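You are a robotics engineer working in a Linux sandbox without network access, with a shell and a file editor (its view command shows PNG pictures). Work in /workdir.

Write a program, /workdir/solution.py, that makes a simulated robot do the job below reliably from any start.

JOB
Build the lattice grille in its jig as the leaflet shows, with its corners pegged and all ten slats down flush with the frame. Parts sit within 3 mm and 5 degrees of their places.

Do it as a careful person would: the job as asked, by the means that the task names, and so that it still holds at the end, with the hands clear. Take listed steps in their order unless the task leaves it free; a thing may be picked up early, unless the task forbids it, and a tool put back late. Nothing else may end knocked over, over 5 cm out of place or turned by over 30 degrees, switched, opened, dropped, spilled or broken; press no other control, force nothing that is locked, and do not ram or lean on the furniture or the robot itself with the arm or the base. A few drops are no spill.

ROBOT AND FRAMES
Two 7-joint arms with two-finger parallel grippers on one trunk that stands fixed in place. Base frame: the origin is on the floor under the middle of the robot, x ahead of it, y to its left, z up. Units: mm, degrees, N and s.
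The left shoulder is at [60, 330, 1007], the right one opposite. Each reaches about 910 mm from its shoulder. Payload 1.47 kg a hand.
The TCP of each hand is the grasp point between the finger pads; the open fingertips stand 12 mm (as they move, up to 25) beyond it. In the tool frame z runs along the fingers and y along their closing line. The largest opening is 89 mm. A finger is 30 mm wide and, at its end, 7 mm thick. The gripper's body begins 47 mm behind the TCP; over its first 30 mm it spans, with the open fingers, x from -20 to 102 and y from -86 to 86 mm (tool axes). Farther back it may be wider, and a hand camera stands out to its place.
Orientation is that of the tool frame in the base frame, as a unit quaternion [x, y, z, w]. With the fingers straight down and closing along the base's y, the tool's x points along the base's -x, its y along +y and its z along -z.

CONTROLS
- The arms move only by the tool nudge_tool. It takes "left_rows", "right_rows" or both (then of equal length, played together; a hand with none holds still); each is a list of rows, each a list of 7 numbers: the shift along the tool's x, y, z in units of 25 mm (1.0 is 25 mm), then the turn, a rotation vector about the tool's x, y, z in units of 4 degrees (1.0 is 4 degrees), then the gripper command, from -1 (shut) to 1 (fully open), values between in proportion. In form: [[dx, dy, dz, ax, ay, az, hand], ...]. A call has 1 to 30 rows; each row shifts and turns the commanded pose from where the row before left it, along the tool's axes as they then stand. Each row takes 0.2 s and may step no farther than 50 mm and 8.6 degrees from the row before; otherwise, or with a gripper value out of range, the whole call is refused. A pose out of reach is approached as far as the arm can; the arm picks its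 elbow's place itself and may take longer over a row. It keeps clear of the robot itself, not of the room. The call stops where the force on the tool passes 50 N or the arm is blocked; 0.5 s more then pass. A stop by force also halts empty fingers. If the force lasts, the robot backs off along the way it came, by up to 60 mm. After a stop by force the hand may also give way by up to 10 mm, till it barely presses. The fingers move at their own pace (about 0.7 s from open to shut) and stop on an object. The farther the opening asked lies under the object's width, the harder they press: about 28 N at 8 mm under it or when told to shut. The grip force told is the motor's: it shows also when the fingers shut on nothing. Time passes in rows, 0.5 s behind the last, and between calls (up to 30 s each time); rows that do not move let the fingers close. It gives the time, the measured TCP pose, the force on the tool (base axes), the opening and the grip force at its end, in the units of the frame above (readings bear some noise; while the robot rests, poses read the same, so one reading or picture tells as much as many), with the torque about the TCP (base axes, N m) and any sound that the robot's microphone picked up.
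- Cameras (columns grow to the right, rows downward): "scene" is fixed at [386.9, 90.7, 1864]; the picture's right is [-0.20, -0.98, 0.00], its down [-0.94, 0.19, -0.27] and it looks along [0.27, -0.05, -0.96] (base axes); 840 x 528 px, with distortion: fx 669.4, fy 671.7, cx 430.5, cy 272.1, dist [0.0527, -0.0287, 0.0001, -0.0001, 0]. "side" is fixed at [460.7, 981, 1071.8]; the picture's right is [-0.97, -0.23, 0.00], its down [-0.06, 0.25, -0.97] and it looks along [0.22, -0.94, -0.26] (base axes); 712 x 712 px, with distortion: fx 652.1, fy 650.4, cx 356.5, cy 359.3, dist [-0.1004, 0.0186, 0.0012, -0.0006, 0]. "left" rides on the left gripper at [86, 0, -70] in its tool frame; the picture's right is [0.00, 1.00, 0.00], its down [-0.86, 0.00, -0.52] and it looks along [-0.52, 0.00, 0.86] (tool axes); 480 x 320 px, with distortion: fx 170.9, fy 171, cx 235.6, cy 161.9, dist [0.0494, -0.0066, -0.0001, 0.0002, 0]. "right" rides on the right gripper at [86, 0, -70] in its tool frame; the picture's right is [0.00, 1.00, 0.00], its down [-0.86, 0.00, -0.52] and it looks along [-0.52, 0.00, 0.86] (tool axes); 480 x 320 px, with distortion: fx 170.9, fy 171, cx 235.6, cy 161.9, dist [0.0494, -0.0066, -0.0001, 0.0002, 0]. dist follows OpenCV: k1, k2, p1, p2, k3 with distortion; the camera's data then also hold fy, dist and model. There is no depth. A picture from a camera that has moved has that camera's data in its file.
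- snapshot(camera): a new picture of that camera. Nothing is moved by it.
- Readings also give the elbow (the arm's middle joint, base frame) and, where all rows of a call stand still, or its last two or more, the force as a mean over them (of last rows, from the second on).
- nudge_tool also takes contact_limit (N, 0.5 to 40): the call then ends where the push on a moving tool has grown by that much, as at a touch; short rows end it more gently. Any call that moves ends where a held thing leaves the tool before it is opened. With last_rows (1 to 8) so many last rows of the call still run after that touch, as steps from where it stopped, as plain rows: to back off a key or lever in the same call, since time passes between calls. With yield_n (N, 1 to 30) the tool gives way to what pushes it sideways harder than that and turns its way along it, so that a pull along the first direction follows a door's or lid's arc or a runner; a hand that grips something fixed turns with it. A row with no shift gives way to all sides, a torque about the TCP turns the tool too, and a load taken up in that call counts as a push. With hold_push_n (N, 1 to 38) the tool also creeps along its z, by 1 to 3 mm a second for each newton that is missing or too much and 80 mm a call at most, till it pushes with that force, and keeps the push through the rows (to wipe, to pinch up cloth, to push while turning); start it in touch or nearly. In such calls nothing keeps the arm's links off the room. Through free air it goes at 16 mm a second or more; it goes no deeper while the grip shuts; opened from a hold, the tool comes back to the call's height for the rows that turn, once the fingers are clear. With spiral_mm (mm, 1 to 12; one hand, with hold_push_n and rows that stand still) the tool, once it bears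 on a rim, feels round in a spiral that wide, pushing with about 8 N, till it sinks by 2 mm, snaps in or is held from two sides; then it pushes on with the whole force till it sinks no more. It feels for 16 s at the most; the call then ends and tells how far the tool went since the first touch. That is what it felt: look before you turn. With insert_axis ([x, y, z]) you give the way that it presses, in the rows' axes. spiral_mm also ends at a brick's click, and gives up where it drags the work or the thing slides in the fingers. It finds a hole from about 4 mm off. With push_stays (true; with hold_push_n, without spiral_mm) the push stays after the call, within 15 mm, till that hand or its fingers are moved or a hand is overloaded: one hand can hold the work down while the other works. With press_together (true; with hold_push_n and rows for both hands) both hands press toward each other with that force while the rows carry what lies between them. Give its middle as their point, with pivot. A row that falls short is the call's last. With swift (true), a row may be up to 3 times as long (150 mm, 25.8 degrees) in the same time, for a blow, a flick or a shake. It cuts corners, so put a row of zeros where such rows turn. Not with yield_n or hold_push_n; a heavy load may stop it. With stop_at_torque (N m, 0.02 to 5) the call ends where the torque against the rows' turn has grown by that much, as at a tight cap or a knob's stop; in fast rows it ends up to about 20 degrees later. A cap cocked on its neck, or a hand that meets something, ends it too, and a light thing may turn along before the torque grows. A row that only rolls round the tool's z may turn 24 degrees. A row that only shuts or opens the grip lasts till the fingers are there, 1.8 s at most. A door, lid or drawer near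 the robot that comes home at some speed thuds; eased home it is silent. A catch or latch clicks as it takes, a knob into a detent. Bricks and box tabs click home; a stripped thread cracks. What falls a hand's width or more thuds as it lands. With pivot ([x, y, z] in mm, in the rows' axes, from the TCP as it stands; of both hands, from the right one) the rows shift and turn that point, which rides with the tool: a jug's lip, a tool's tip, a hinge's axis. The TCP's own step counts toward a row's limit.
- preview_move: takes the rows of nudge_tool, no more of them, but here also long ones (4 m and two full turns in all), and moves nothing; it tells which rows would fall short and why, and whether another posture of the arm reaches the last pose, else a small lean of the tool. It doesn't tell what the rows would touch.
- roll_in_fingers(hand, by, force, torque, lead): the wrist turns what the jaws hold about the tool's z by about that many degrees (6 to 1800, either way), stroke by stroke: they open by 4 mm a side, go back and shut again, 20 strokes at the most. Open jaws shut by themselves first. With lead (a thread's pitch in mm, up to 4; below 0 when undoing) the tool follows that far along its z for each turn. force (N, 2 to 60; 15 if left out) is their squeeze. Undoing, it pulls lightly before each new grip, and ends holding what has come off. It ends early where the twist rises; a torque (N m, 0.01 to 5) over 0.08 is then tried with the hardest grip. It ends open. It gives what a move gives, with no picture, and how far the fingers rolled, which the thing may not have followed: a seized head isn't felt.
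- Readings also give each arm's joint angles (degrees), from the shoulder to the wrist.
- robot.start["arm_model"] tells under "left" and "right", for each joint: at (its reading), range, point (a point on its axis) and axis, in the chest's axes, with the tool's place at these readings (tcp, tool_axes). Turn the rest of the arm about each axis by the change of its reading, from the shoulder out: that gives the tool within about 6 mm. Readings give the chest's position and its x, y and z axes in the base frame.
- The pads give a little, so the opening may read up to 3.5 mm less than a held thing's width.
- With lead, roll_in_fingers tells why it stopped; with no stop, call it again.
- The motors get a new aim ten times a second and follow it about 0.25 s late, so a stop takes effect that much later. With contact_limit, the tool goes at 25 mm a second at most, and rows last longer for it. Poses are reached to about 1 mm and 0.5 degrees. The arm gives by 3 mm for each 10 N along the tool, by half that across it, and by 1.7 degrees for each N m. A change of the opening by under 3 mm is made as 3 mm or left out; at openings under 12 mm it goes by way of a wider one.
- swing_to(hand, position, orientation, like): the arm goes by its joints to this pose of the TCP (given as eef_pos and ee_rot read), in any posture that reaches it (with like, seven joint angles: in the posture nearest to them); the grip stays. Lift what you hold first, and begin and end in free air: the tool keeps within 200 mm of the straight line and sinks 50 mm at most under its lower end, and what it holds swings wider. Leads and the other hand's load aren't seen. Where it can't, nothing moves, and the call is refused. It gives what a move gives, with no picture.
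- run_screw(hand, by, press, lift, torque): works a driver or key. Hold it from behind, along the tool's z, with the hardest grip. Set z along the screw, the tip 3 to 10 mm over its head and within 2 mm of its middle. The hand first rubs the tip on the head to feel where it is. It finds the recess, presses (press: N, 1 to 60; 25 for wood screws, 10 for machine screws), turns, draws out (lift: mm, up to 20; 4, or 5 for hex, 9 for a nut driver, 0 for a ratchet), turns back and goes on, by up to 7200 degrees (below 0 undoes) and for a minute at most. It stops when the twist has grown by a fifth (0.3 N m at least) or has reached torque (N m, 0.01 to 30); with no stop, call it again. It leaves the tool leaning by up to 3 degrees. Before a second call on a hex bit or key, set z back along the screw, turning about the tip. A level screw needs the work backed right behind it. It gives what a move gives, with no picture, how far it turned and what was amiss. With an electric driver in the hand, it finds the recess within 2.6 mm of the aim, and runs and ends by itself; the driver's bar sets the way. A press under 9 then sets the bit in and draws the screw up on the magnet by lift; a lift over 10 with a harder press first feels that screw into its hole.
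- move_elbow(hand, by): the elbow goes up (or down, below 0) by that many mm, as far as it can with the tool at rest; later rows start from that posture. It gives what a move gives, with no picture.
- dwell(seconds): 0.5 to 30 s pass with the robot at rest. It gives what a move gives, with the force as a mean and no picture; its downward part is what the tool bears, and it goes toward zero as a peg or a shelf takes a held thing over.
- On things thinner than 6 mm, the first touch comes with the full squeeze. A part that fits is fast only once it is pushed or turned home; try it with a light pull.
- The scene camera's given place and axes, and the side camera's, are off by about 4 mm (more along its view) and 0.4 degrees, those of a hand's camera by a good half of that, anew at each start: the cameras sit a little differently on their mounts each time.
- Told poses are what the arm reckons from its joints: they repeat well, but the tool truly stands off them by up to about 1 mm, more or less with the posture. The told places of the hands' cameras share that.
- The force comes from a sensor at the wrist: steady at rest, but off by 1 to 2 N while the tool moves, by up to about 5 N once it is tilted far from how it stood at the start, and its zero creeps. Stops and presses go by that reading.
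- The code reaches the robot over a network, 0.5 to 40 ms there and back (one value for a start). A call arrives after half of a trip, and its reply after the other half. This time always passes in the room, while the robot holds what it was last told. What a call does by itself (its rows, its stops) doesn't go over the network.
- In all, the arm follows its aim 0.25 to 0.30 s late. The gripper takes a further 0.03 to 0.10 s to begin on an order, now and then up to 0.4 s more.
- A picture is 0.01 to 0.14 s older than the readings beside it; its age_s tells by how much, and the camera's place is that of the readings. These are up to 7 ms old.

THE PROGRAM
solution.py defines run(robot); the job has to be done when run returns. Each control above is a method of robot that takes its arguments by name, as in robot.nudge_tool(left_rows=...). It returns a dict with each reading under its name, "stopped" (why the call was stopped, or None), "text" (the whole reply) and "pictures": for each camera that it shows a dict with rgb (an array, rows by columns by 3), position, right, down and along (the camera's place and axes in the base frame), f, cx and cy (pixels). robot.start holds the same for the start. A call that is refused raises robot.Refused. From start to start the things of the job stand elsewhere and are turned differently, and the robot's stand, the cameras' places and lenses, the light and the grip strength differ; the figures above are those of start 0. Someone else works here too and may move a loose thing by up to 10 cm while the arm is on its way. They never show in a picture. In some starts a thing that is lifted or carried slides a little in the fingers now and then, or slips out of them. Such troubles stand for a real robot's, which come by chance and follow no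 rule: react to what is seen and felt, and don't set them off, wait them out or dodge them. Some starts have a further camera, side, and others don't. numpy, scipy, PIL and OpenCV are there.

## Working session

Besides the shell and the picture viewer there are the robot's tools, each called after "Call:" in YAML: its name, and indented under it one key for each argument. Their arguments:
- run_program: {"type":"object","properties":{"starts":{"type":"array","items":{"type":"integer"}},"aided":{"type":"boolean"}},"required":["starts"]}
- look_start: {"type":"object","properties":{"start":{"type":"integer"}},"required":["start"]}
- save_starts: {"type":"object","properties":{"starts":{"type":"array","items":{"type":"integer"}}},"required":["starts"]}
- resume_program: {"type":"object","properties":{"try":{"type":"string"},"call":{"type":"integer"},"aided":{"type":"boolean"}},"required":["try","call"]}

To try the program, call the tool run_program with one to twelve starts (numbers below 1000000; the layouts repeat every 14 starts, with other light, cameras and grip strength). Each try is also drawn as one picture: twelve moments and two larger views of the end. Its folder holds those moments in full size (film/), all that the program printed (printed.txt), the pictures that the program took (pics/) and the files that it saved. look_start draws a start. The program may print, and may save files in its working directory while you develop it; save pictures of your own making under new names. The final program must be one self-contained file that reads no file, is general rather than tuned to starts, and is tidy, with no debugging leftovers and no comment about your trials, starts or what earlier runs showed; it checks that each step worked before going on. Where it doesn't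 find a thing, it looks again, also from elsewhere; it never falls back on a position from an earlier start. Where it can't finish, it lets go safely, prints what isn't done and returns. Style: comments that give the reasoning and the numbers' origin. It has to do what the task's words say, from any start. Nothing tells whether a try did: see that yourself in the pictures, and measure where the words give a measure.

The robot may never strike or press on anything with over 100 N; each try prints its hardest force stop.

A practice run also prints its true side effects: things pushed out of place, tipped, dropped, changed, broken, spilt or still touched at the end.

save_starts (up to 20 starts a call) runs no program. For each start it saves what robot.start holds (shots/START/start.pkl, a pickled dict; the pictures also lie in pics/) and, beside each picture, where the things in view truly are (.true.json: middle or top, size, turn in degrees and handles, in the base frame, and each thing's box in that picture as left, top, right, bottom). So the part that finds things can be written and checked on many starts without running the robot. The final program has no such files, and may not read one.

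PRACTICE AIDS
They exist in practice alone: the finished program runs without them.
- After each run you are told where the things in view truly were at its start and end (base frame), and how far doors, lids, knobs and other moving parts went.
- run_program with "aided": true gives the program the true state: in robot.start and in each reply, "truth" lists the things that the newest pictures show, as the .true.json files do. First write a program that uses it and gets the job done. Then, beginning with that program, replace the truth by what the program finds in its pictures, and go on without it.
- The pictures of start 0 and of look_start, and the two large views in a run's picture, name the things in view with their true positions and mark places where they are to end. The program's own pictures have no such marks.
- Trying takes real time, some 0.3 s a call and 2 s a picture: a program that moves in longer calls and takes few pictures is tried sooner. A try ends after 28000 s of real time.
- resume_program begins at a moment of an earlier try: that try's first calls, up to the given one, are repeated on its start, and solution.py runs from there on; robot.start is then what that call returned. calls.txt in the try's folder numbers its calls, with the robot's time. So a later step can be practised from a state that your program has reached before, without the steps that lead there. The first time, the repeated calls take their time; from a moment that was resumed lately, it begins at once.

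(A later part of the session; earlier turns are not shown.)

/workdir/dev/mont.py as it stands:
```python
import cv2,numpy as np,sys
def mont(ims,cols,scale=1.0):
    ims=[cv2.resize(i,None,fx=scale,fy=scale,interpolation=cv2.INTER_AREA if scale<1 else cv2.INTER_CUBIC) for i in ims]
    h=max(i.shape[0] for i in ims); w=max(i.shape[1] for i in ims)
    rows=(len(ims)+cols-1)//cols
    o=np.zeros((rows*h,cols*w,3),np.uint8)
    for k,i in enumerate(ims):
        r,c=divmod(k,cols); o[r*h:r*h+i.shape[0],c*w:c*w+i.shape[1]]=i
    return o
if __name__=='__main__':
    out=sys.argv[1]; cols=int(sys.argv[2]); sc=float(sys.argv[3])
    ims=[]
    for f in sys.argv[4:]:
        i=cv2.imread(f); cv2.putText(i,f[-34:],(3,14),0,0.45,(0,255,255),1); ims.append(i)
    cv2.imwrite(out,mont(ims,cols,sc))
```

View /workdir/dev/out/a.png

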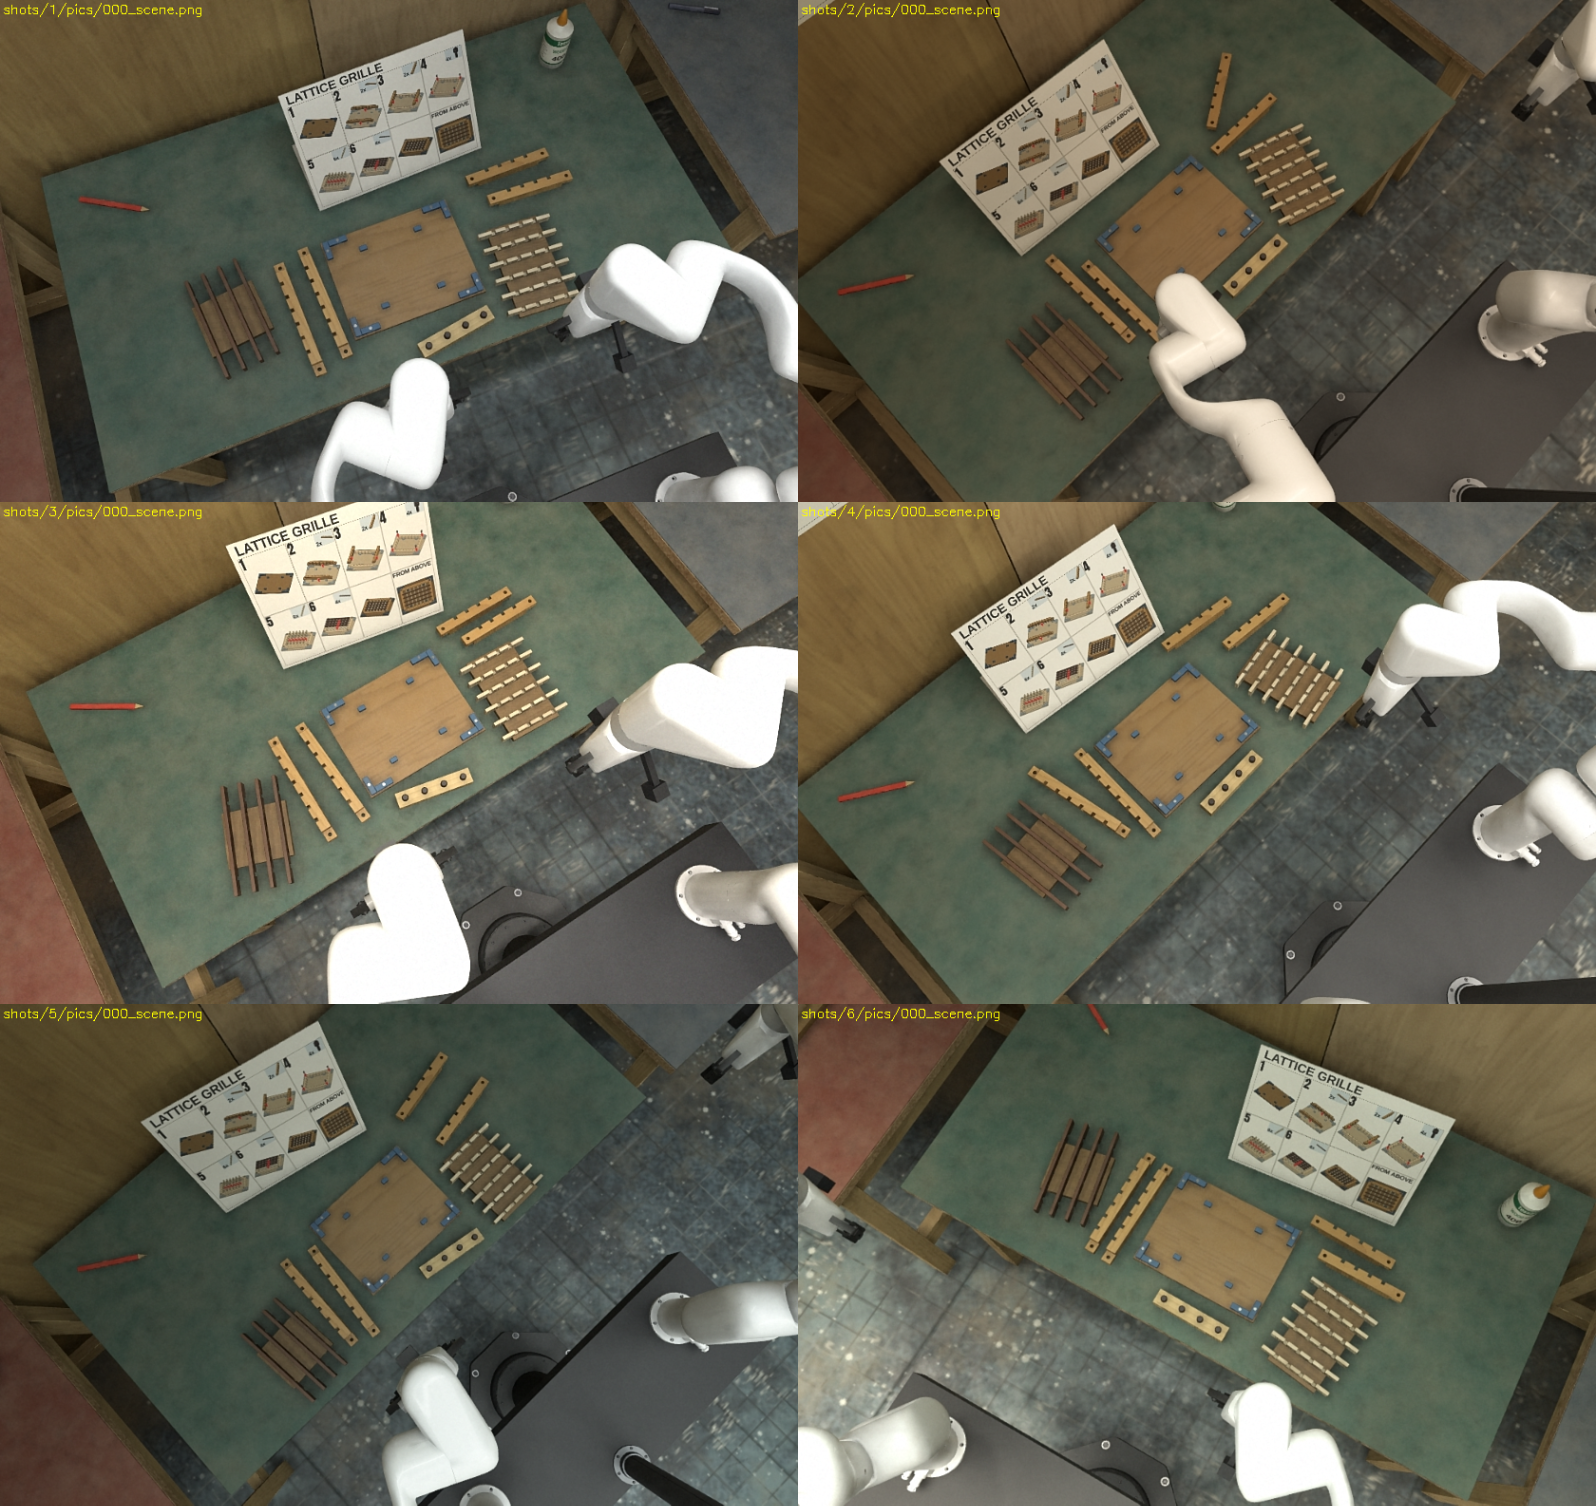

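View /workdir/dev/out/b.png

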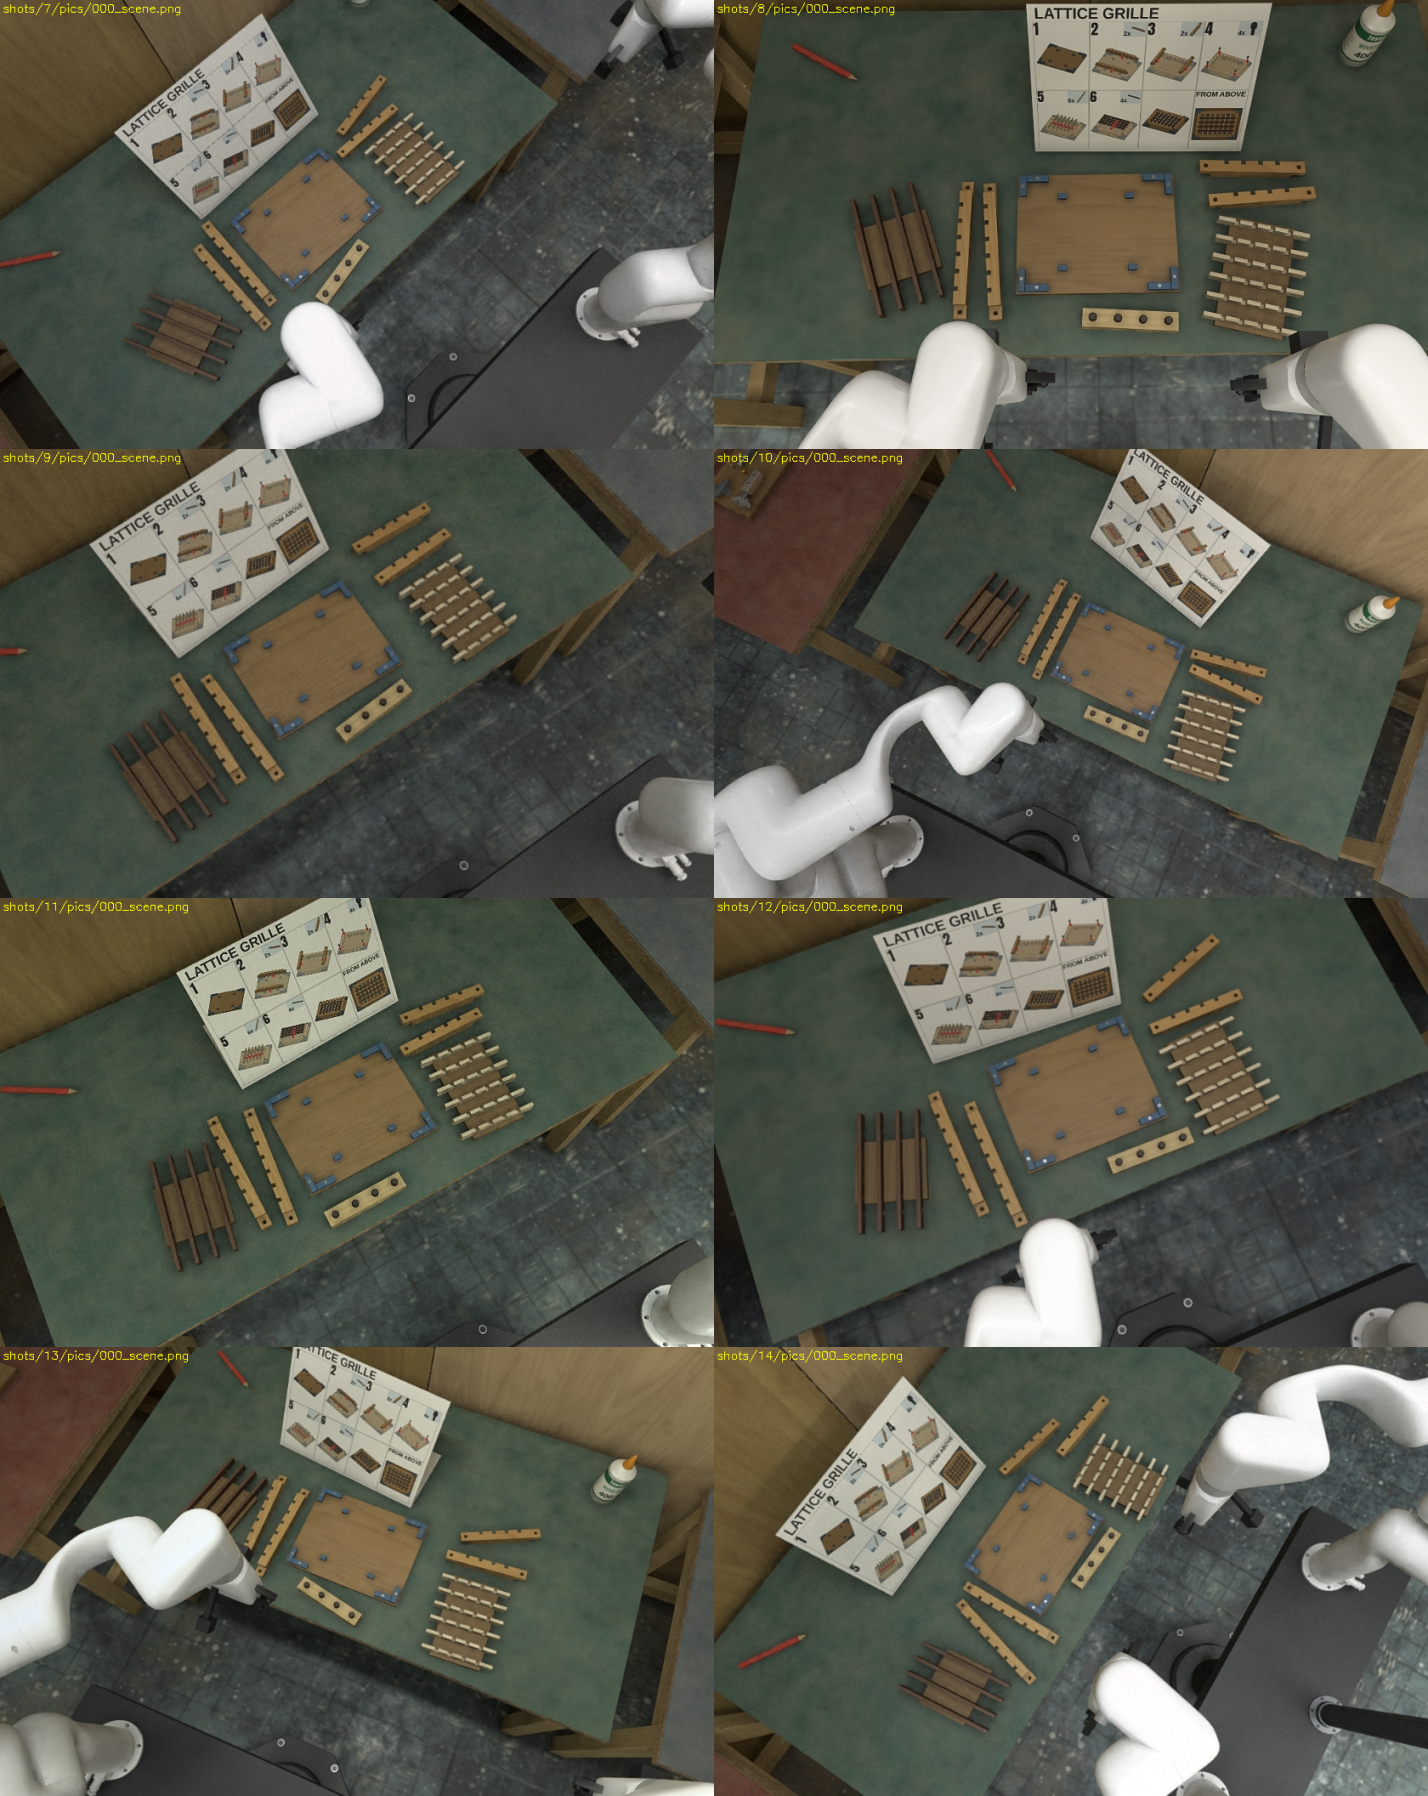

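```bash
cd /workdir; cat > dev/tab.py <<'E'
import json,pickle,glob,numpy as np
for s in range(20):
    th={}
    for f in glob.glob(f'shots/{s}/pics/*.true.json'):
        d=json.load(open(f))
        for t in d['things']:
            th[(t['name'],tuple(t.get('centre',t.get('top',[]))))]=t
    st=pickle.load(open(f'shots/{s}/start.pkl','rb'))
    print('==',s,'L',st['left_eef_pos'],'R',st['right_eef_pos'],'chest',st['chest position'],st['chest axes'][0],list(st['pictures']))
    by={}
    for (n,c),t in sorted(th.items()):
        by.setdefault(n,[]).append(t)
    for n,l in by.items():
        if 'slat' in n: l=[l[0],l[-1]]
        if s<3 or s>13 or 'peg' not in n: print('  ',n[:7],l[0]['size'],[(tuple(int(v) for v in t['centre']),int(t['yaw'])) for t in l])
E
python3 dev/tab.py
```

```text
== 0 L [436.9, 152.7, 1015.8] R [429.2, -173.7, 1068.9] chest [-0.0, -0.0, 1006.9] [1.0, -0.0004, 0.0] ['scene', 'right', 'left', 'side']
   corner  [15.0, 15.0, 36.0] [((576, -6, 761), -93), ((578, 40, 761), -93)]
   long fr [274.0, 24.0, 28.0] [((676, 285, 754), -14), ((684, 205, 754), 2)]
   maple s [174.0, 8.0, 24.0] [((541, -259, 758), -86), ((730, -246, 758), -86)]
   short f [207.0, 24.0, 28.0] [((800, -324, 754), -95), ((888, -194, 754), -102)]
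   walnut  [241.0, 8.0, 24.0] [((689, 482, 758), 6), ((702, 369, 758), 6)]
== 1 L [370.5, 127.1, 1077.1] R [417.0, -201.7, 1062.8] chest [0.0, 0.2, 1007.0] [1.0, -0.0004, 0.0] ['scene', 'right', 'left', 'side']
   corner  [15.0, 15.0, 36.0] [((538, 32, 761), -81), ((545, -13, 761), -81)]
   long fr [274.0, 24.0, 28.0] [((705, 273, 754), 2), ((721, 210, 754), 3)]
   maple s [174.0, 8.0, 24.0] [((540, -243, 758), -93), ((729, -254, 758), -93)]
   short f [207.0, 24.0, 28.0] [((807, -330, 754), -93), ((876, -303, 754), -89)]
   walnut  [241.0, 8.0, 24.0] [((751, 467, 758), 7), ((764, 353, 758), 7)]
== 2 L [510.2, 203.5, 991.8] R [356.6, -599.4, 1048.4] chest [-0.1, 0.1, 1007.0] [1.0, -0.0004, 0.0] ['scene', 'right', 'left', 'side']
   corner  [15.0, 15.0, 36.0] [((552, -20, 761), -90), ((552, 26, 761), -90)]
   long fr [274.0, 24.0, 28.0] [((693, 226, 754), 1), ((762, 274, 754), 2)]
   maple s [174.0, 8.0, 24.0] [((560, -236, 758), -107), ((741, -291, 758), -107)]
   short f [207.0, 24.0, 28.0] [((819, -279, 754), -89), ((926, -300, 754), -56)]
   walnut  [241.0, 8.0, 24.0] [((693, 462, 758), 1), ((696, 348, 758), 1)]
== 3 L [415.4, 203.8, 1065.1] R [425.7, -182.4, 1044.6] chest [-0.0, -0.0, 1007.1] [1.0, -0.0004, 0.0] ['scene', 'right', 'left', 'side']
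   long fr [274.0, 24.0, 28.0] [((714, 220, 754), 5), ((716, 297, 754), 1)]
   maple s [174.0, 8.0, 24.0] [((567, -238, 758), -92), ((757, -246, 758), -92)]
   short f [207.0, 24.0, 28.0] [((825, -312, 754), -89), ((877, -274, 754), -89)]
   walnut  [241.0, 8.0, 24.0] [((656, 376, 758), -19), ((693, 484, 758), -19)]
== 4 L [348.1, 608.7, 993.6] R [413.1, -208.4, 1085.1] chest [0.1, 0.1, 1007.0] [1.0, -0.0004, 0.0] ['scene', 'right', 'left', 'side']
   long fr [274.0, 24.0, 28.0] [((736, 212, 754), -1), ((780, 288, 754), 12)]
   maple s [174.0, 8.0, 24.0] [((556, -291, 758), -79), ((743, -255, 758), -79)]
   short f [207.0, 24.0, 28.0] [((812, -329, 754), -93), ((911, -221, 754), -95)]
   walnut  [241.0, 8.0, 24.0] [((736, 479, 758), 8), ((751, 366, 758), 8)]
== 5 L [419.1, 194.5, 1076.7] R [442.5, -677.4, 1016.3] chest [-0.1, 0.0, 1006.8] [1.0, -0.0004, 0.0] ['scene', 'right', 'left', 'side']
   long fr [274.0, 24.0, 28.0] [((673, 220, 754), -6), ((695, 284, 754), -2)]
   maple s [174.0, 8.0, 24.0] [((538, -257, 758), -88), ((728, -252, 758), -88)]
   short f [207.0, 24.0, 28.0] [((802, -318, 754), -79), ((923, -288, 754), -78)]
   walnut  [241.0, 8.0, 24.0] [((644, 460, 758), 5), ((655, 347, 758), 5)]
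== 6 L [350.4, 605.8, 1068.8] R [408.8, -217.4, 1033.6] chest [0.2, -0.0, 1007.1] [1.0, -0.0004, 0.0] ['scene', 'right', 'left', 'side']
   long fr [274.0, 24.0, 28.0] [((711, 219, 754), -2), ((715, 267, 754), -1)]
   maple s [174.0, 8.0, 24.0] [((563, -263, 758), -98), ((751, -289, 758), -98)]
   short f [207.0, 24.0, 28.0] [((823, -298, 754), -91), ((884, -247, 754), -93)]
   walnut  [241.0, 8.0, 24.0] [((717, 448, 758), 11), ((739, 337, 758), 11)]
== 7 L [416.1, 202.0, 1084.6] R [446.3, -672.2, 1013.1] chest [-0.1, -0.1, 1006.9] [1.0, -0.0004, 0.0] ['scene', 'right', 'left', 'side']
   long fr [274.0, 24.0, 28.0] [((724, 271, 754), 0), ((758, 222, 754), -2)]
   maple s [174.0, 8.0, 24.0] [((558, -287, 758), -91), ((748, -290, 758), -91)]
   short f [207.0, 24.0, 28.0] [((795, -257, 754), -90), ((862, -299, 754), -78)]
   walnut  [241.0, 8.0, 24.0] [((685, 477, 758), 24), ((732, 374, 758), 24)]
== 8 L [428.6, 173.6, 1019.6] R [413.5, -208.4, 1065.5] chest [0.1, -0.0, 1007.0] [1.0, -0.0004, 0.0] ['scene', 'right', 'left', 'side']
   long fr [274.0, 24.0, 28.0] [((702, 221, 754), 4), ((705, 276, 754), -1)]
   maple s [174.0, 8.0, 24.0] [((549, -257, 758), -103), ((734, -301, 758), -103)]
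   short f [207.0, 24.0, 28.0] [((798, -304, 754), -86), ((861, -291, 754), -92)]
   walnut  [241.0, 8.0, 24.0] [((688, 457, 758), 18), ((724, 349, 758), 18)]
== 9 L [356.2, 599.3, 1042.3] R [350.0, -606.3, 1058.3] chest [0.3, 0.2, 1007.2] [1.0, -0.0004, 0.0] ['scene', 'right', 'left', 'side']
   long fr [274.0, 24.0, 28.0] [((682, 224, 754), 4), ((719, 283, 754), 1)]
   maple s [174.0, 8.0, 24.0] [((559, -311, 758), -88), ((749, -304, 758), -88)]
   short f [207.0, 24.0, 28.0] [((811, -299, 754), -86), ((900, -301, 754), -89)]
   walnut  [241.0, 8.0, 24.0] [((669, 449, 758), 5), ((679, 336, 758), 5)]
== 10 L [441.8, 136.8, 1018.7] R [352.4, -603.5, 1035.3] chest [-0.0, 0.1, 1007.0] [1.0, -0.0004, 0.0] ['scene', 'right', 'left', 'side']
   long fr [274.0, 24.0, 28.0] [((726, 207, 754), 0), ((747, 262, 754), 0)]
   maple s [174.0, 8.0, 24.0] [((550, -286, 758), -82), ((739, -260, 758), -82)]
   short f [207.0, 24.0, 28.0] [((797, -272, 754), -91), ((855, -257, 754), -81)]
   walnut  [241.0, 8.0, 24.0] [((681, 354, 758), -9), ((699, 466, 758), -9)]
== 11 L [342.1, 614.8, 1037.2] R [451.6, -666.3, 1029.6] chest [0.0, -0.0, 1007.1] [1.0, -0.0004, 0.0] ['scene', 'right', 'left', 'side']
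   long fr [274.0, 24.0, 28.0] [((717, 221, 754), -6), ((737, 285, 754), 0)]
   maple s [174.0, 8.0, 24.0] [((563, -252, 758), -94), ((753, -265, 758), -94)]
   short f [207.0, 24.0, 28.0] [((806, -259, 754), -90), ((867, -298, 754), -96)]
   walnut  [241.0, 8.0, 24.0] [((706, 341, 758), -9), ((723, 453, 758), -9)]
== 12 L [430.5, 169.2, 1032.9] R [355.6, -600.0, 1039.2] chest [-0.1, 0.0, 1006.9] [1.0, -0.0004, 0.0] ['scene', 'right', 'left', 'side']
   long fr [274.0, 24.0, 28.0] [((660, 229, 754), 2), ((708, 291, 754), 2)]
   maple s [174.0, 8.0, 24.0] [((558, -268, 758), -86), ((748, -256, 758), -86)]
   short f [207.0, 24.0, 28.0] [((796, -278, 754), -90), ((899, -290, 754), -70)]
   walnut  [241.0, 8.0, 24.0] [((708, 373, 758), -18), ((743, 481, 758), -18)]
== 13 L [441.8, 137.8, 1017.2] R [352.8, -603.1, 1012.1] chest [0.1, 0.1, 1007.0] [1.0, -0.0004, 0.0] ['scene', 'right', 'left', 'side']
   long fr [274.0, 24.0, 28.0] [((691, 217, 754), -2), ((707, 281, 754), 3)]
   maple s [174.0, 8.0, 24.0] [((547, -316, 758), -86), ((737, -303, 758), -86)]
   short f [207.0, 24.0, 28.0] [((800, -310, 754), -84), ((894, -320, 754), -65)]
   walnut  [241.0, 8.0, 24.0] [((696, 349, 758), -11), ((718, 460, 758), -11)]
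== 14 L [405.9, 222.8, 1081.1] R [436.7, -152.5, 1037.2] chest [0.0, -0.1, 1007.0] [1.0, -0.0004, 0.0] ['scene', 'right', 'left', 'side']
   corner  [15.0, 15.0, 36.0] [((576, -6, 761), -93), ((578, 40, 761), -93)]
   long fr [274.0, 24.0, 28.0] [((676, 285, 754), -14), ((684, 205, 754), 2)]
   maple s [174.0, 8.0, 24.0] [((541, -259, 758), -86), ((730, -246, 758), -86)]
   short f [207.0, 24.0, 28.0] [((800, -324, 754), -95), ((888, -194, 754), -102)]
   walnut  [241.0, 8.0, 24.0] [((689, 482, 758), 6), ((702, 369, 758), 6)]
== 15 L [348.4, 607.8, 1037.3] R [443.5, -675.2, 988.0] chest [-0.1, -0.0, 1006.9] [1.0, -0.0004, 0.0] ['scene', 'right', 'left', 'side']
   corner  [15.0, 15.0, 36.0] [((538, 32, 761), -81), ((545, -13, 761), -81)]
   long fr [274.0, 24.0, 28.0] [((705, 273, 754), 2), ((721, 210, 754), 3)]
   maple s [174.0, 8.0, 24.0] [((540, -243, 758), -93), ((729, -254, 758), -93)]
   short f [207.0, 24.0, 28.0] [((807, -330, 754), -93), ((876, -303, 754), -89)]
   walnut  [241.0, 8.0, 24.0] [((751, 467, 758), 7), ((764, 353, 758), 7)]
== 16 L [423.7, 186.7, 1024.6] R [435.4, -157.3, 1061.8] chest [-0.1, -0.0, 1007.1] [1.0, -0.0004, 0.0] ['scene', 'right', 'left', 'side']
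   corner  [15.0, 15.0, 36.0] [((552, -20, 761), -90), ((552, 26, 761), -90)]
   long fr [274.0, 24.0, 28.0] [((693, 226, 754), 1), ((762, 274, 754), 2)]
   maple s [174.0, 8.0, 24.0] [((560, -236, 758), -107), ((741, -291, 758), -107)]
   short f [207.0, 24.0, 28.0] [((819, -279, 754), -89), ((926, -300, 754), -56)]
   walnut  [241.0, 8.0, 24.0] [((693, 462, 758), 1), ((696, 348, 758), 1)]
== 17 L [458.4, 211.4, 993.1] R [425.9, -183.9, 1068.0] chest [-0.0, -0.1, 1007.1] [1.0, -0.0004, 0.0] ['scene', 'right', 'left', 'side']
   corner  [15.0, 15.0, 36.0] [((561, 66, 761), -101), ((570, 111, 761), -101)]
   long fr [274.0, 24.0, 28.0] [((714, 220, 754), 5), ((716, 297, 754), 1)]
   maple s [174.0, 8.0, 24.0] [((567, -238, 758), -92), ((757, -246, 758), -92)]
   short f [207.0, 24.0, 28.0] [((825, -312, 754), -89), ((877, -274, 754), -89)]
   walnut  [241.0, 8.0, 24.0] [((656, 376, 758), -19), ((693, 484, 758), -19)]
== 18 L [348.5, 608.5, 1044.9] R [428.7, -173.1, 1062.2] chest [0.0, -0.1, 1006.9] [1.0, -0.0004, 0.0] ['scene', 'right', 'left', 'side']
   corner  [15.0, 15.0, 36.0] [((562, 81, 761), -88), ((563, 35, 761), -88)]
   long fr [274.0, 24.0, 28.0] [((736, 212, 754), -1), ((780, 288, 754), 12)]
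   maple s [174.0, 8.0, 24.0] [((556, -291, 758), -79), ((743, -255, 758), -79)]
   short f [207.0, 24.0, 28.0] [((812, -329, 754), -93), ((911, -221, 754), -95)]
   walnut  [241.0, 8.0, 24.0] [((736, 479, 758), 8), ((751, 366, 758), 8)]
== 19 L [403.4, 225.4, 1028.6] R [415.9, -202.9, 1013.4] chest [-0.0, 0.0, 1007.1] [1.0, 0.0, 0.0] ['scene', 'right', 'left', 'side']
   corner  [15.0, 15.0, 36.0] [((557, -17, 761), -99), ((564, 29, 761), -99)]
   long fr [274.0, 24.0, 28.0] [((673, 220, 754), -6), ((695, 284, 754), -2)]
   maple s [174.0, 8.0, 24.0] [((538, -257, 758), -88), ((728, -252, 758), -88)]
   short f [207.0, 24.0, 28.0] [((802, -317, 754), -79), ((923, -288, 754), -78)]
   walnut  [241.0, 8.0, 24.0] [((644, 460, 758), 5), ((655, 347, 758), 5)]
```

```bash
cd /workdir; python3 -c "
import cv2
i=cv2.imread('shots/8/pics/000_scene.png')
cv2.imwrite('dev/out/a.png',cv2.resize(i[0:190,355:670],None,fx=5,fy=5,interpolation=cv2.INTER_CUBIC))
cv2.imwrite('dev/out/b.png',cv2.resize(i[175:410,150:720],None,fx=3,fy=3,interpolation=cv2.INTER_CUBIC))
"
```

```text
(no output)
```

View /workdir/dev/out/a.png

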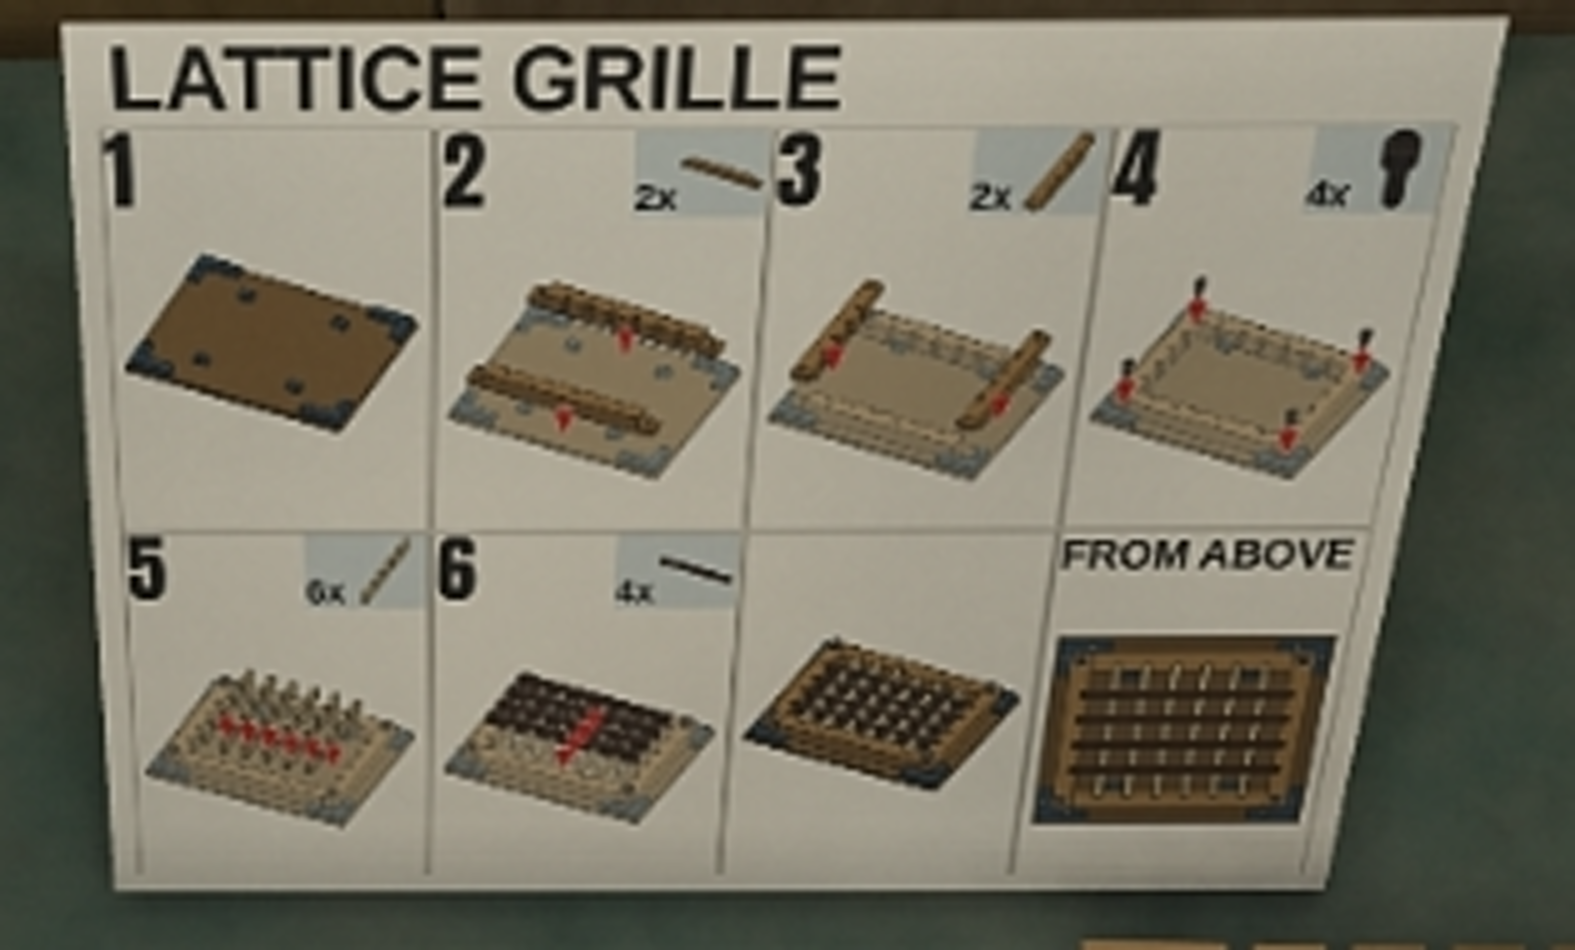

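View /workdir/dev/out/b.png

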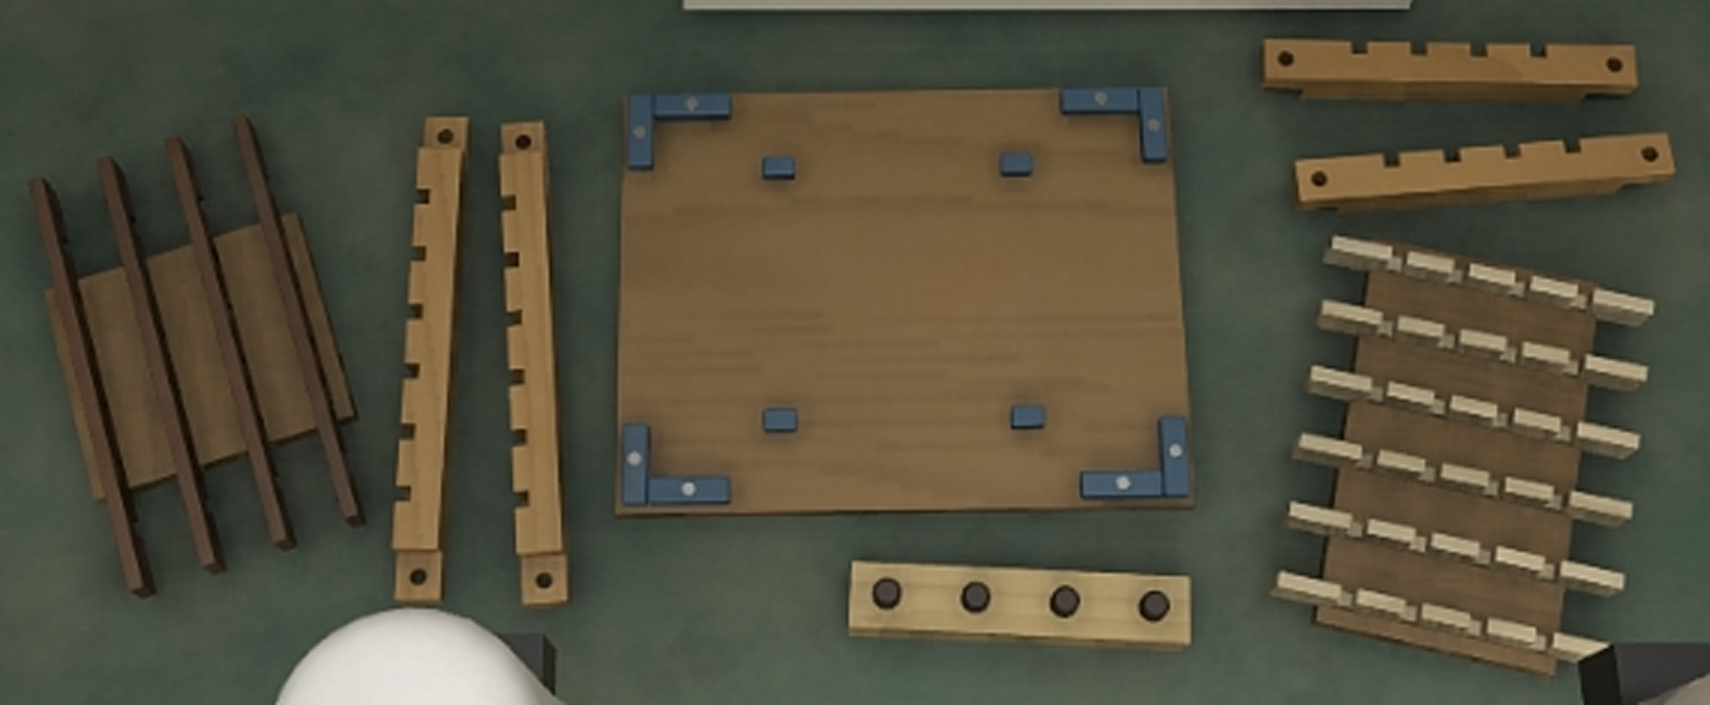

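```bash
cd /workdir; cat > dev/rect.py <<'E'
import cv2,numpy as np,pickle,sys
from mont import mont
def project(p,P):
    d=np.asarray(P,float)-p['position']
    z=d@p['along']; x=d@p['right']/z; y=d@p['down']/z
    k1,k2,p1,p2,k3=p['dist']; r2=x*x+y*y; k=1+r2*(k1+r2*(k2+r2*k3))
    xd=x*k+2*p1*x*y+p2*(r2+2*x*x); yd=y*k+p1*(r2+2*y*y)+2*p2*x*y
    return np.stack([p['f']*xd+p['cx'],p['fy']*yd+p['cy']],-1)
def ortho(p,z,x0=1050,x1=450,y0=620,y1=-520,s=1.0):
    X,Y=np.meshgrid(np.arange(x0,x1,-s),np.arange(y0,y1,-s),indexing='ij')
    uv=project(p,np.stack([X,Y,np.full_like(X,z,dtype=float)],-1)).astype(np.float32)
    return cv2.remap(p['rgb'],uv[...,0],uv[...,1],cv2.INTER_CUBIC)
if __name__=='__main__':
    ims=[]
    for s in range(14):
        st=pickle.load(open(f'/workdir/shots/{s}/start.pkl','rb'))
        o=ortho(st['pictures']['scene'],756)[...,::-1].copy()
        for x in range(500,1050,100): cv2.line(o,(0,1050-x),(1140,1050-x),(0,255,255),1)
        for y in range(-500,620,100): cv2.line(o,(620-y,0),(620-y,600),(0,255,255) if y else (0,0,255),1)
        for sy in (330,-330): cv2.circle(o,(620-sy,1050-60),725,(255,0,255),2)
        cv2.putText(o,str(s),(10,40),0,1.4,(255,255,255),3)
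        ims.append(o)
    cv2.imwrite('/workdir/dev/out/a.png',mont(ims,3,0.55))
E
cd dev; python3 rect.py
```

```text
(no output)
```

View /workdir/dev/out/a.png

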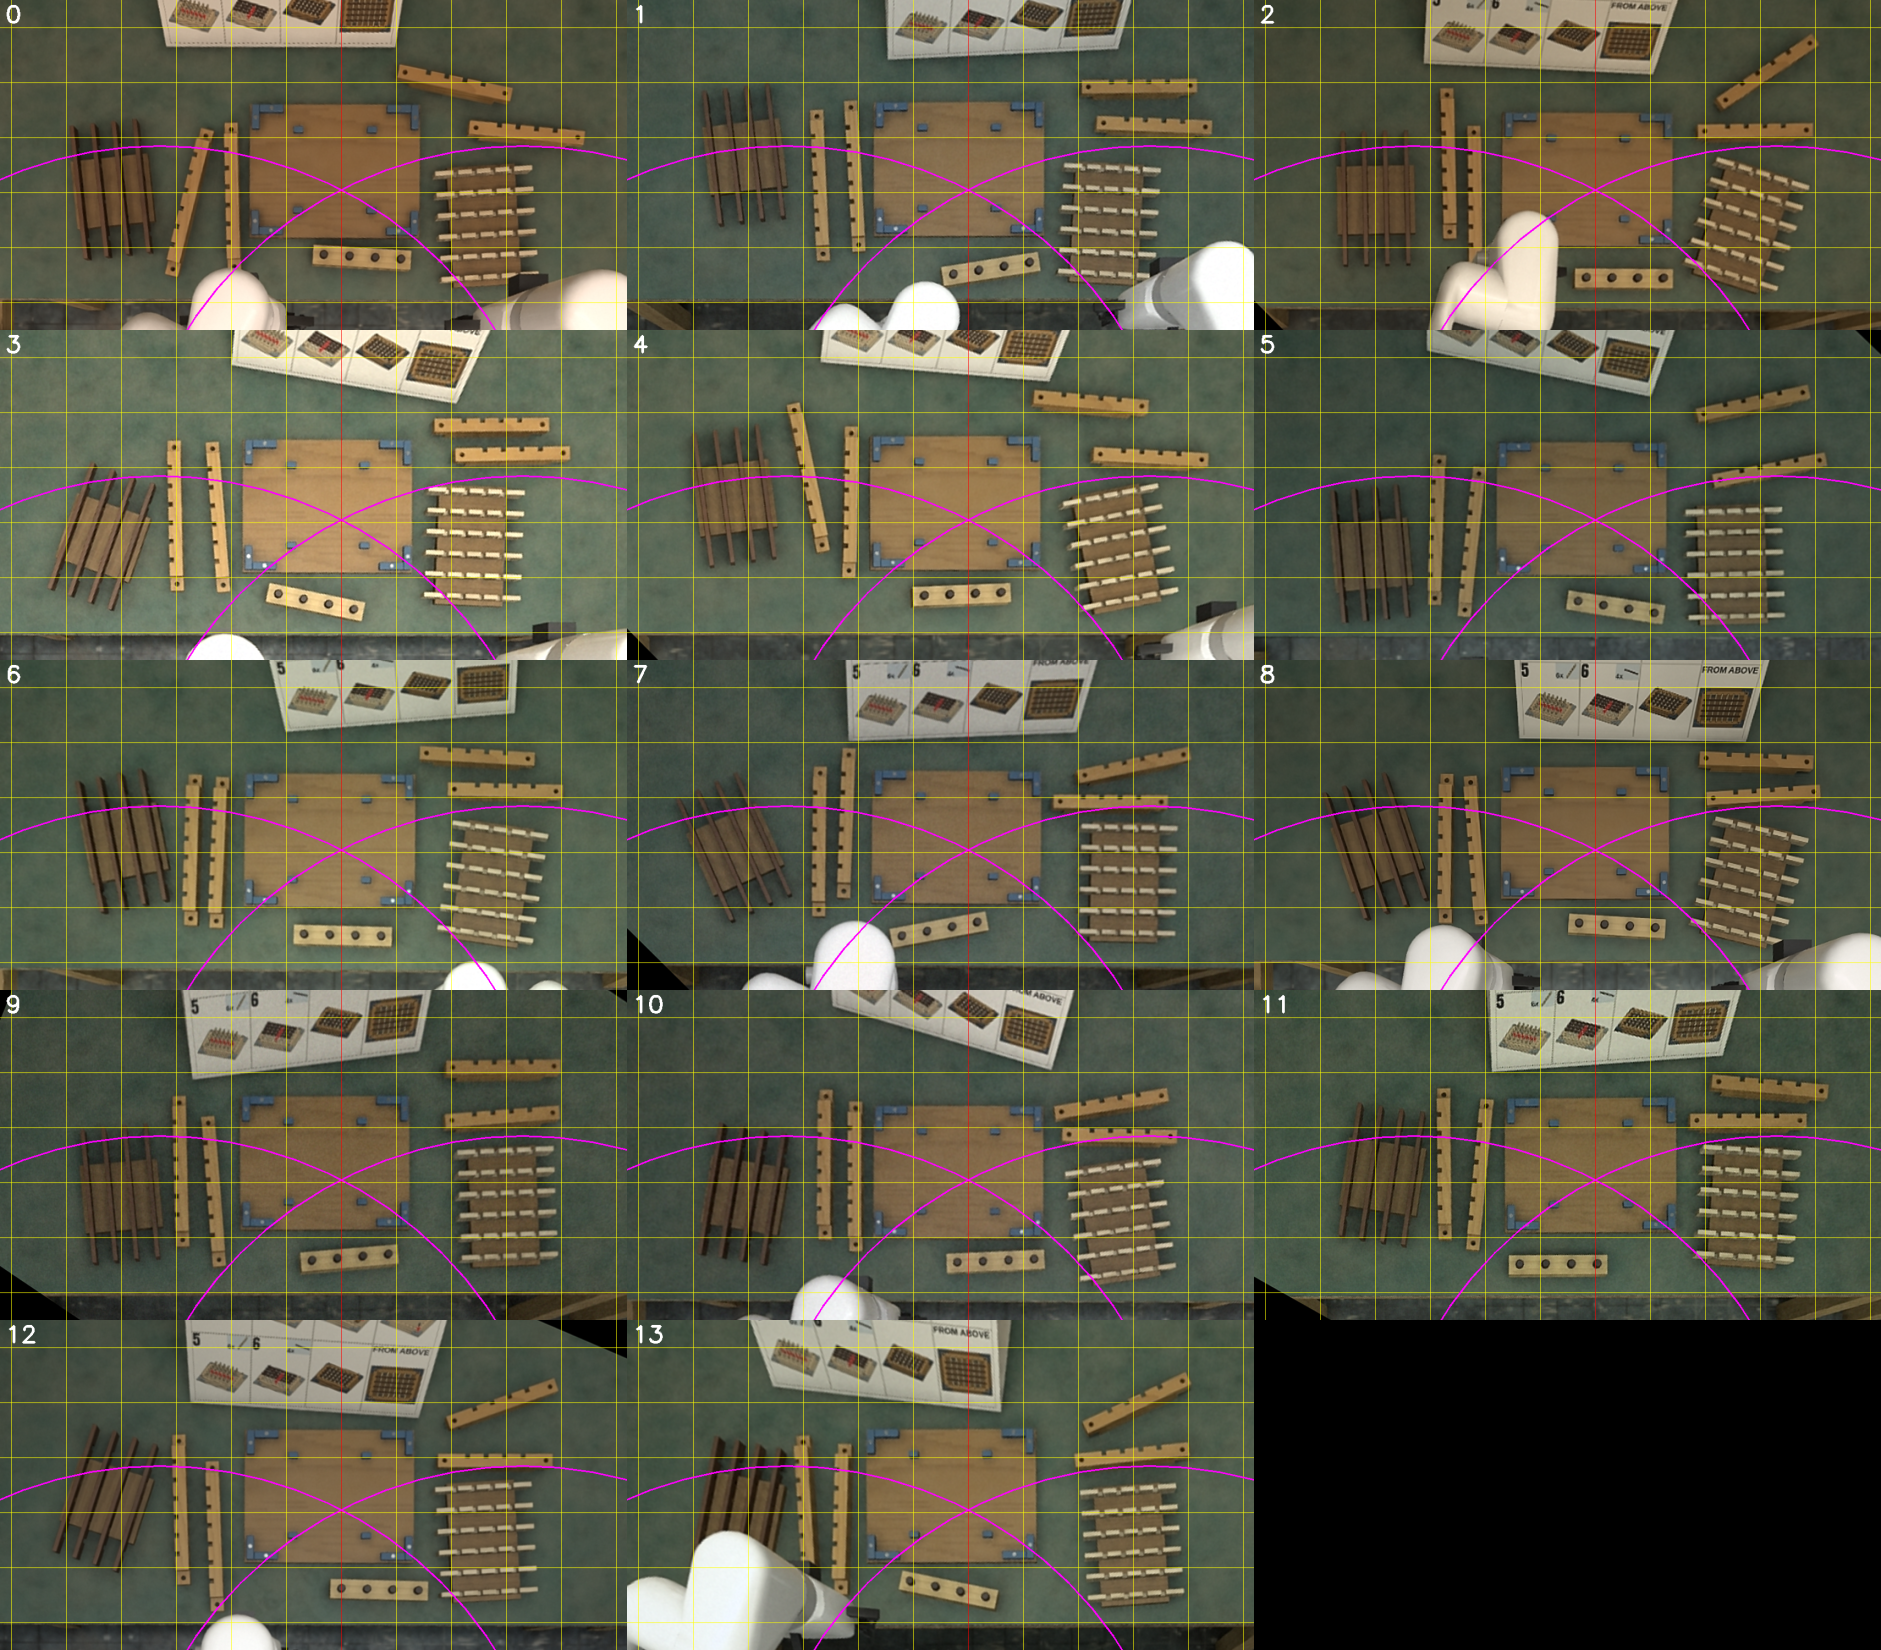

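```bash
cd /workdir; cat > dev/xlib.py <<'E'
import numpy as np, pickle, time, os
from scipy.spatial.transform import Rotation as Rot
np.set_printoptions(precision=2,suppress=True,linewidth=160)
DOWN=np.diag([-1.,1,-1])
def Rz(a): return Rot.from_euler('z',a,degrees=True).as_matrix()
def Ry(a): return Rot.from_euler('y',a,degrees=True).as_matrix()
def Rx(a): return Rot.from_euler('x',a,degrees=True).as_matrix()
class X:
    def __init__(s,robot):
        s.r=robot; s.last=dict(robot.start); s.log=[]; s.grip={h:(1.0 if s.last[h+'_finger_gap']>85 else (-1.0 if s.last[h+'_finger_force']>5 else s.last[h+'_finger_gap']/44.5-1)) for h in('left','right')}
    def pose(s,h):
        return Rot.from_quat(s.last[h+'_ee_rot']).as_matrix(),np.array(s.last[h+'_eef_pos'])
    def take(s,r,tag=''):
        s.last.update(r); s.log.append((tag,r)); return r
    def show(s,h,tag=''):
        l=s.last
        print(tag,h,'t',l['time'],'p',l[h+'_eef_pos'],'q',l[h+'_ee_rot'],'F',l[h+'_wrist_force'],'T',l[h+'_torque'],'gap',l[h+'_finger_gap'],l[h+'_finger_force'],'j',l[h+'_joint angles'],'stop',l['stopped'])
    def rows(s,h,R,p,step=40,astep=8,n=None):
        R0,p0=s.pose(h)
        if R is None: R=R0
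        p=np.array(p,float)
        rv=Rot.from_matrix(R0.T@R).as_rotvec()
        n=n or int(max(1,np.ceil(np.linalg.norm(p-p0)/step),np.ceil(np.degrees(np.linalg.norm(rv))/astep)))
        out=[];Rc=R0
        for i in range(n):
            out.append([*(Rc.T@(p-p0)/n/25),*(np.degrees(rv)/n/4),s.grip[h]])
            Rc=Rc@Rot.from_rotvec(rv/n).as_matrix()
        return [[float(v) for v in r] for r in out]
    def move(s,h,R,p,tag='',step=40,astep=8,n=None,**kw):
        rows=s.rows(h,R,p,step,astep,n)
        for i in range(0,len(rows),30):
            r=s.take(s.r.nudge_tool(**{h+'_rows':rows[i:i+30]},**kw),tag)
            if r['stopped']: break
        Rn,pn=s.pose(h)
        s.show(h,tag+' err %s %.2f'%(pn-np.array(p),0 if R is None else np.degrees(Rot.from_matrix(Rn.T@R).magnitude())))
        return r
    def gap(s,h,g,tag='gap'):
        s.grip[h]=float(np.clip(g/44.5-1,-1,1))
        r=s.take(s.r.nudge_tool(**{h+'_rows':[[0,0,0,0,0,0,s.grip[h]]]}),tag); s.show(h,tag+str(g)); return r
    def swing(s,h,R,p,tag='swing',**kw):
        try:
            r=s.take(s.r.swing_to(hand=h,position=[float(v) for v in p],orientation=[float(v) for v in Rot.from_matrix(R).as_quat()],**kw),tag); s.show(h,tag); return r
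        except s.r.Refused as e: print('REFUSED',tag,e)
    def snap(s,c,tag=''):
        r=s.r.snapshot(camera=c); s.last.update(r); d=dict(s.last); s.log.append(('snap '+tag,d)); return r
    def save(s,n='log.pkl'):
        pickle.dump(s.log,open(n,'wb'))
E
cat > dev/e1.py <<'E'
def run(robot):
    x=X(robot)
    print(os.getcwd(),os.cpu_count(),[a for a in dir(robot) if not a.startswith('_')])
    try:
        t=time.time(); r=x.move('left',DOWN,[560,120,900],'a'); print(time.time()-t,r['text'],list(r),list(r['pictures']))
        t=time.time(); r=x.snap('left','a'); print(time.time()-t,r['text'],list(r),list(r['pictures']))
        t=time.time(); r=x.snap('scene','a'); print(time.time()-t,r.get('truth'))
        for p in ([700,20,800],[720,20,800],[690,20,800]):
            r=robot.preview_move(left_rows=x.rows('left',DOWN,p,n=1)); print(p,r)
        x.move('right',DOWN,[560,-480,850],'b')
        for g in (89,60,40,24,15,8,0):
            x.gap('right',g); x.snap('right','gap%d'%g)
            x.move('right',DOWN,[560,-480,772],'c')
            r=x.move('right',DOWN,[560,-480,745],'touch%d'%g,step=1,contact_limit=3)
            if g==89: print(r['text'])
            x.move('right',DOWN,[560,-480,850],'up')
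        x.move('left',DOWN,[640,20,850],'d'); x.snap('left','d')
        x.move('left',DOWN,[640,250,830],'e'); x.snap('left','e')
        x.move('right',DOWN,[620,-260,830],'f'); x.snap('right','f')
    finally:
        x.save()
E
cat dev/xlib.py dev/e1.py > solution.py
```

```text
(no output)
```

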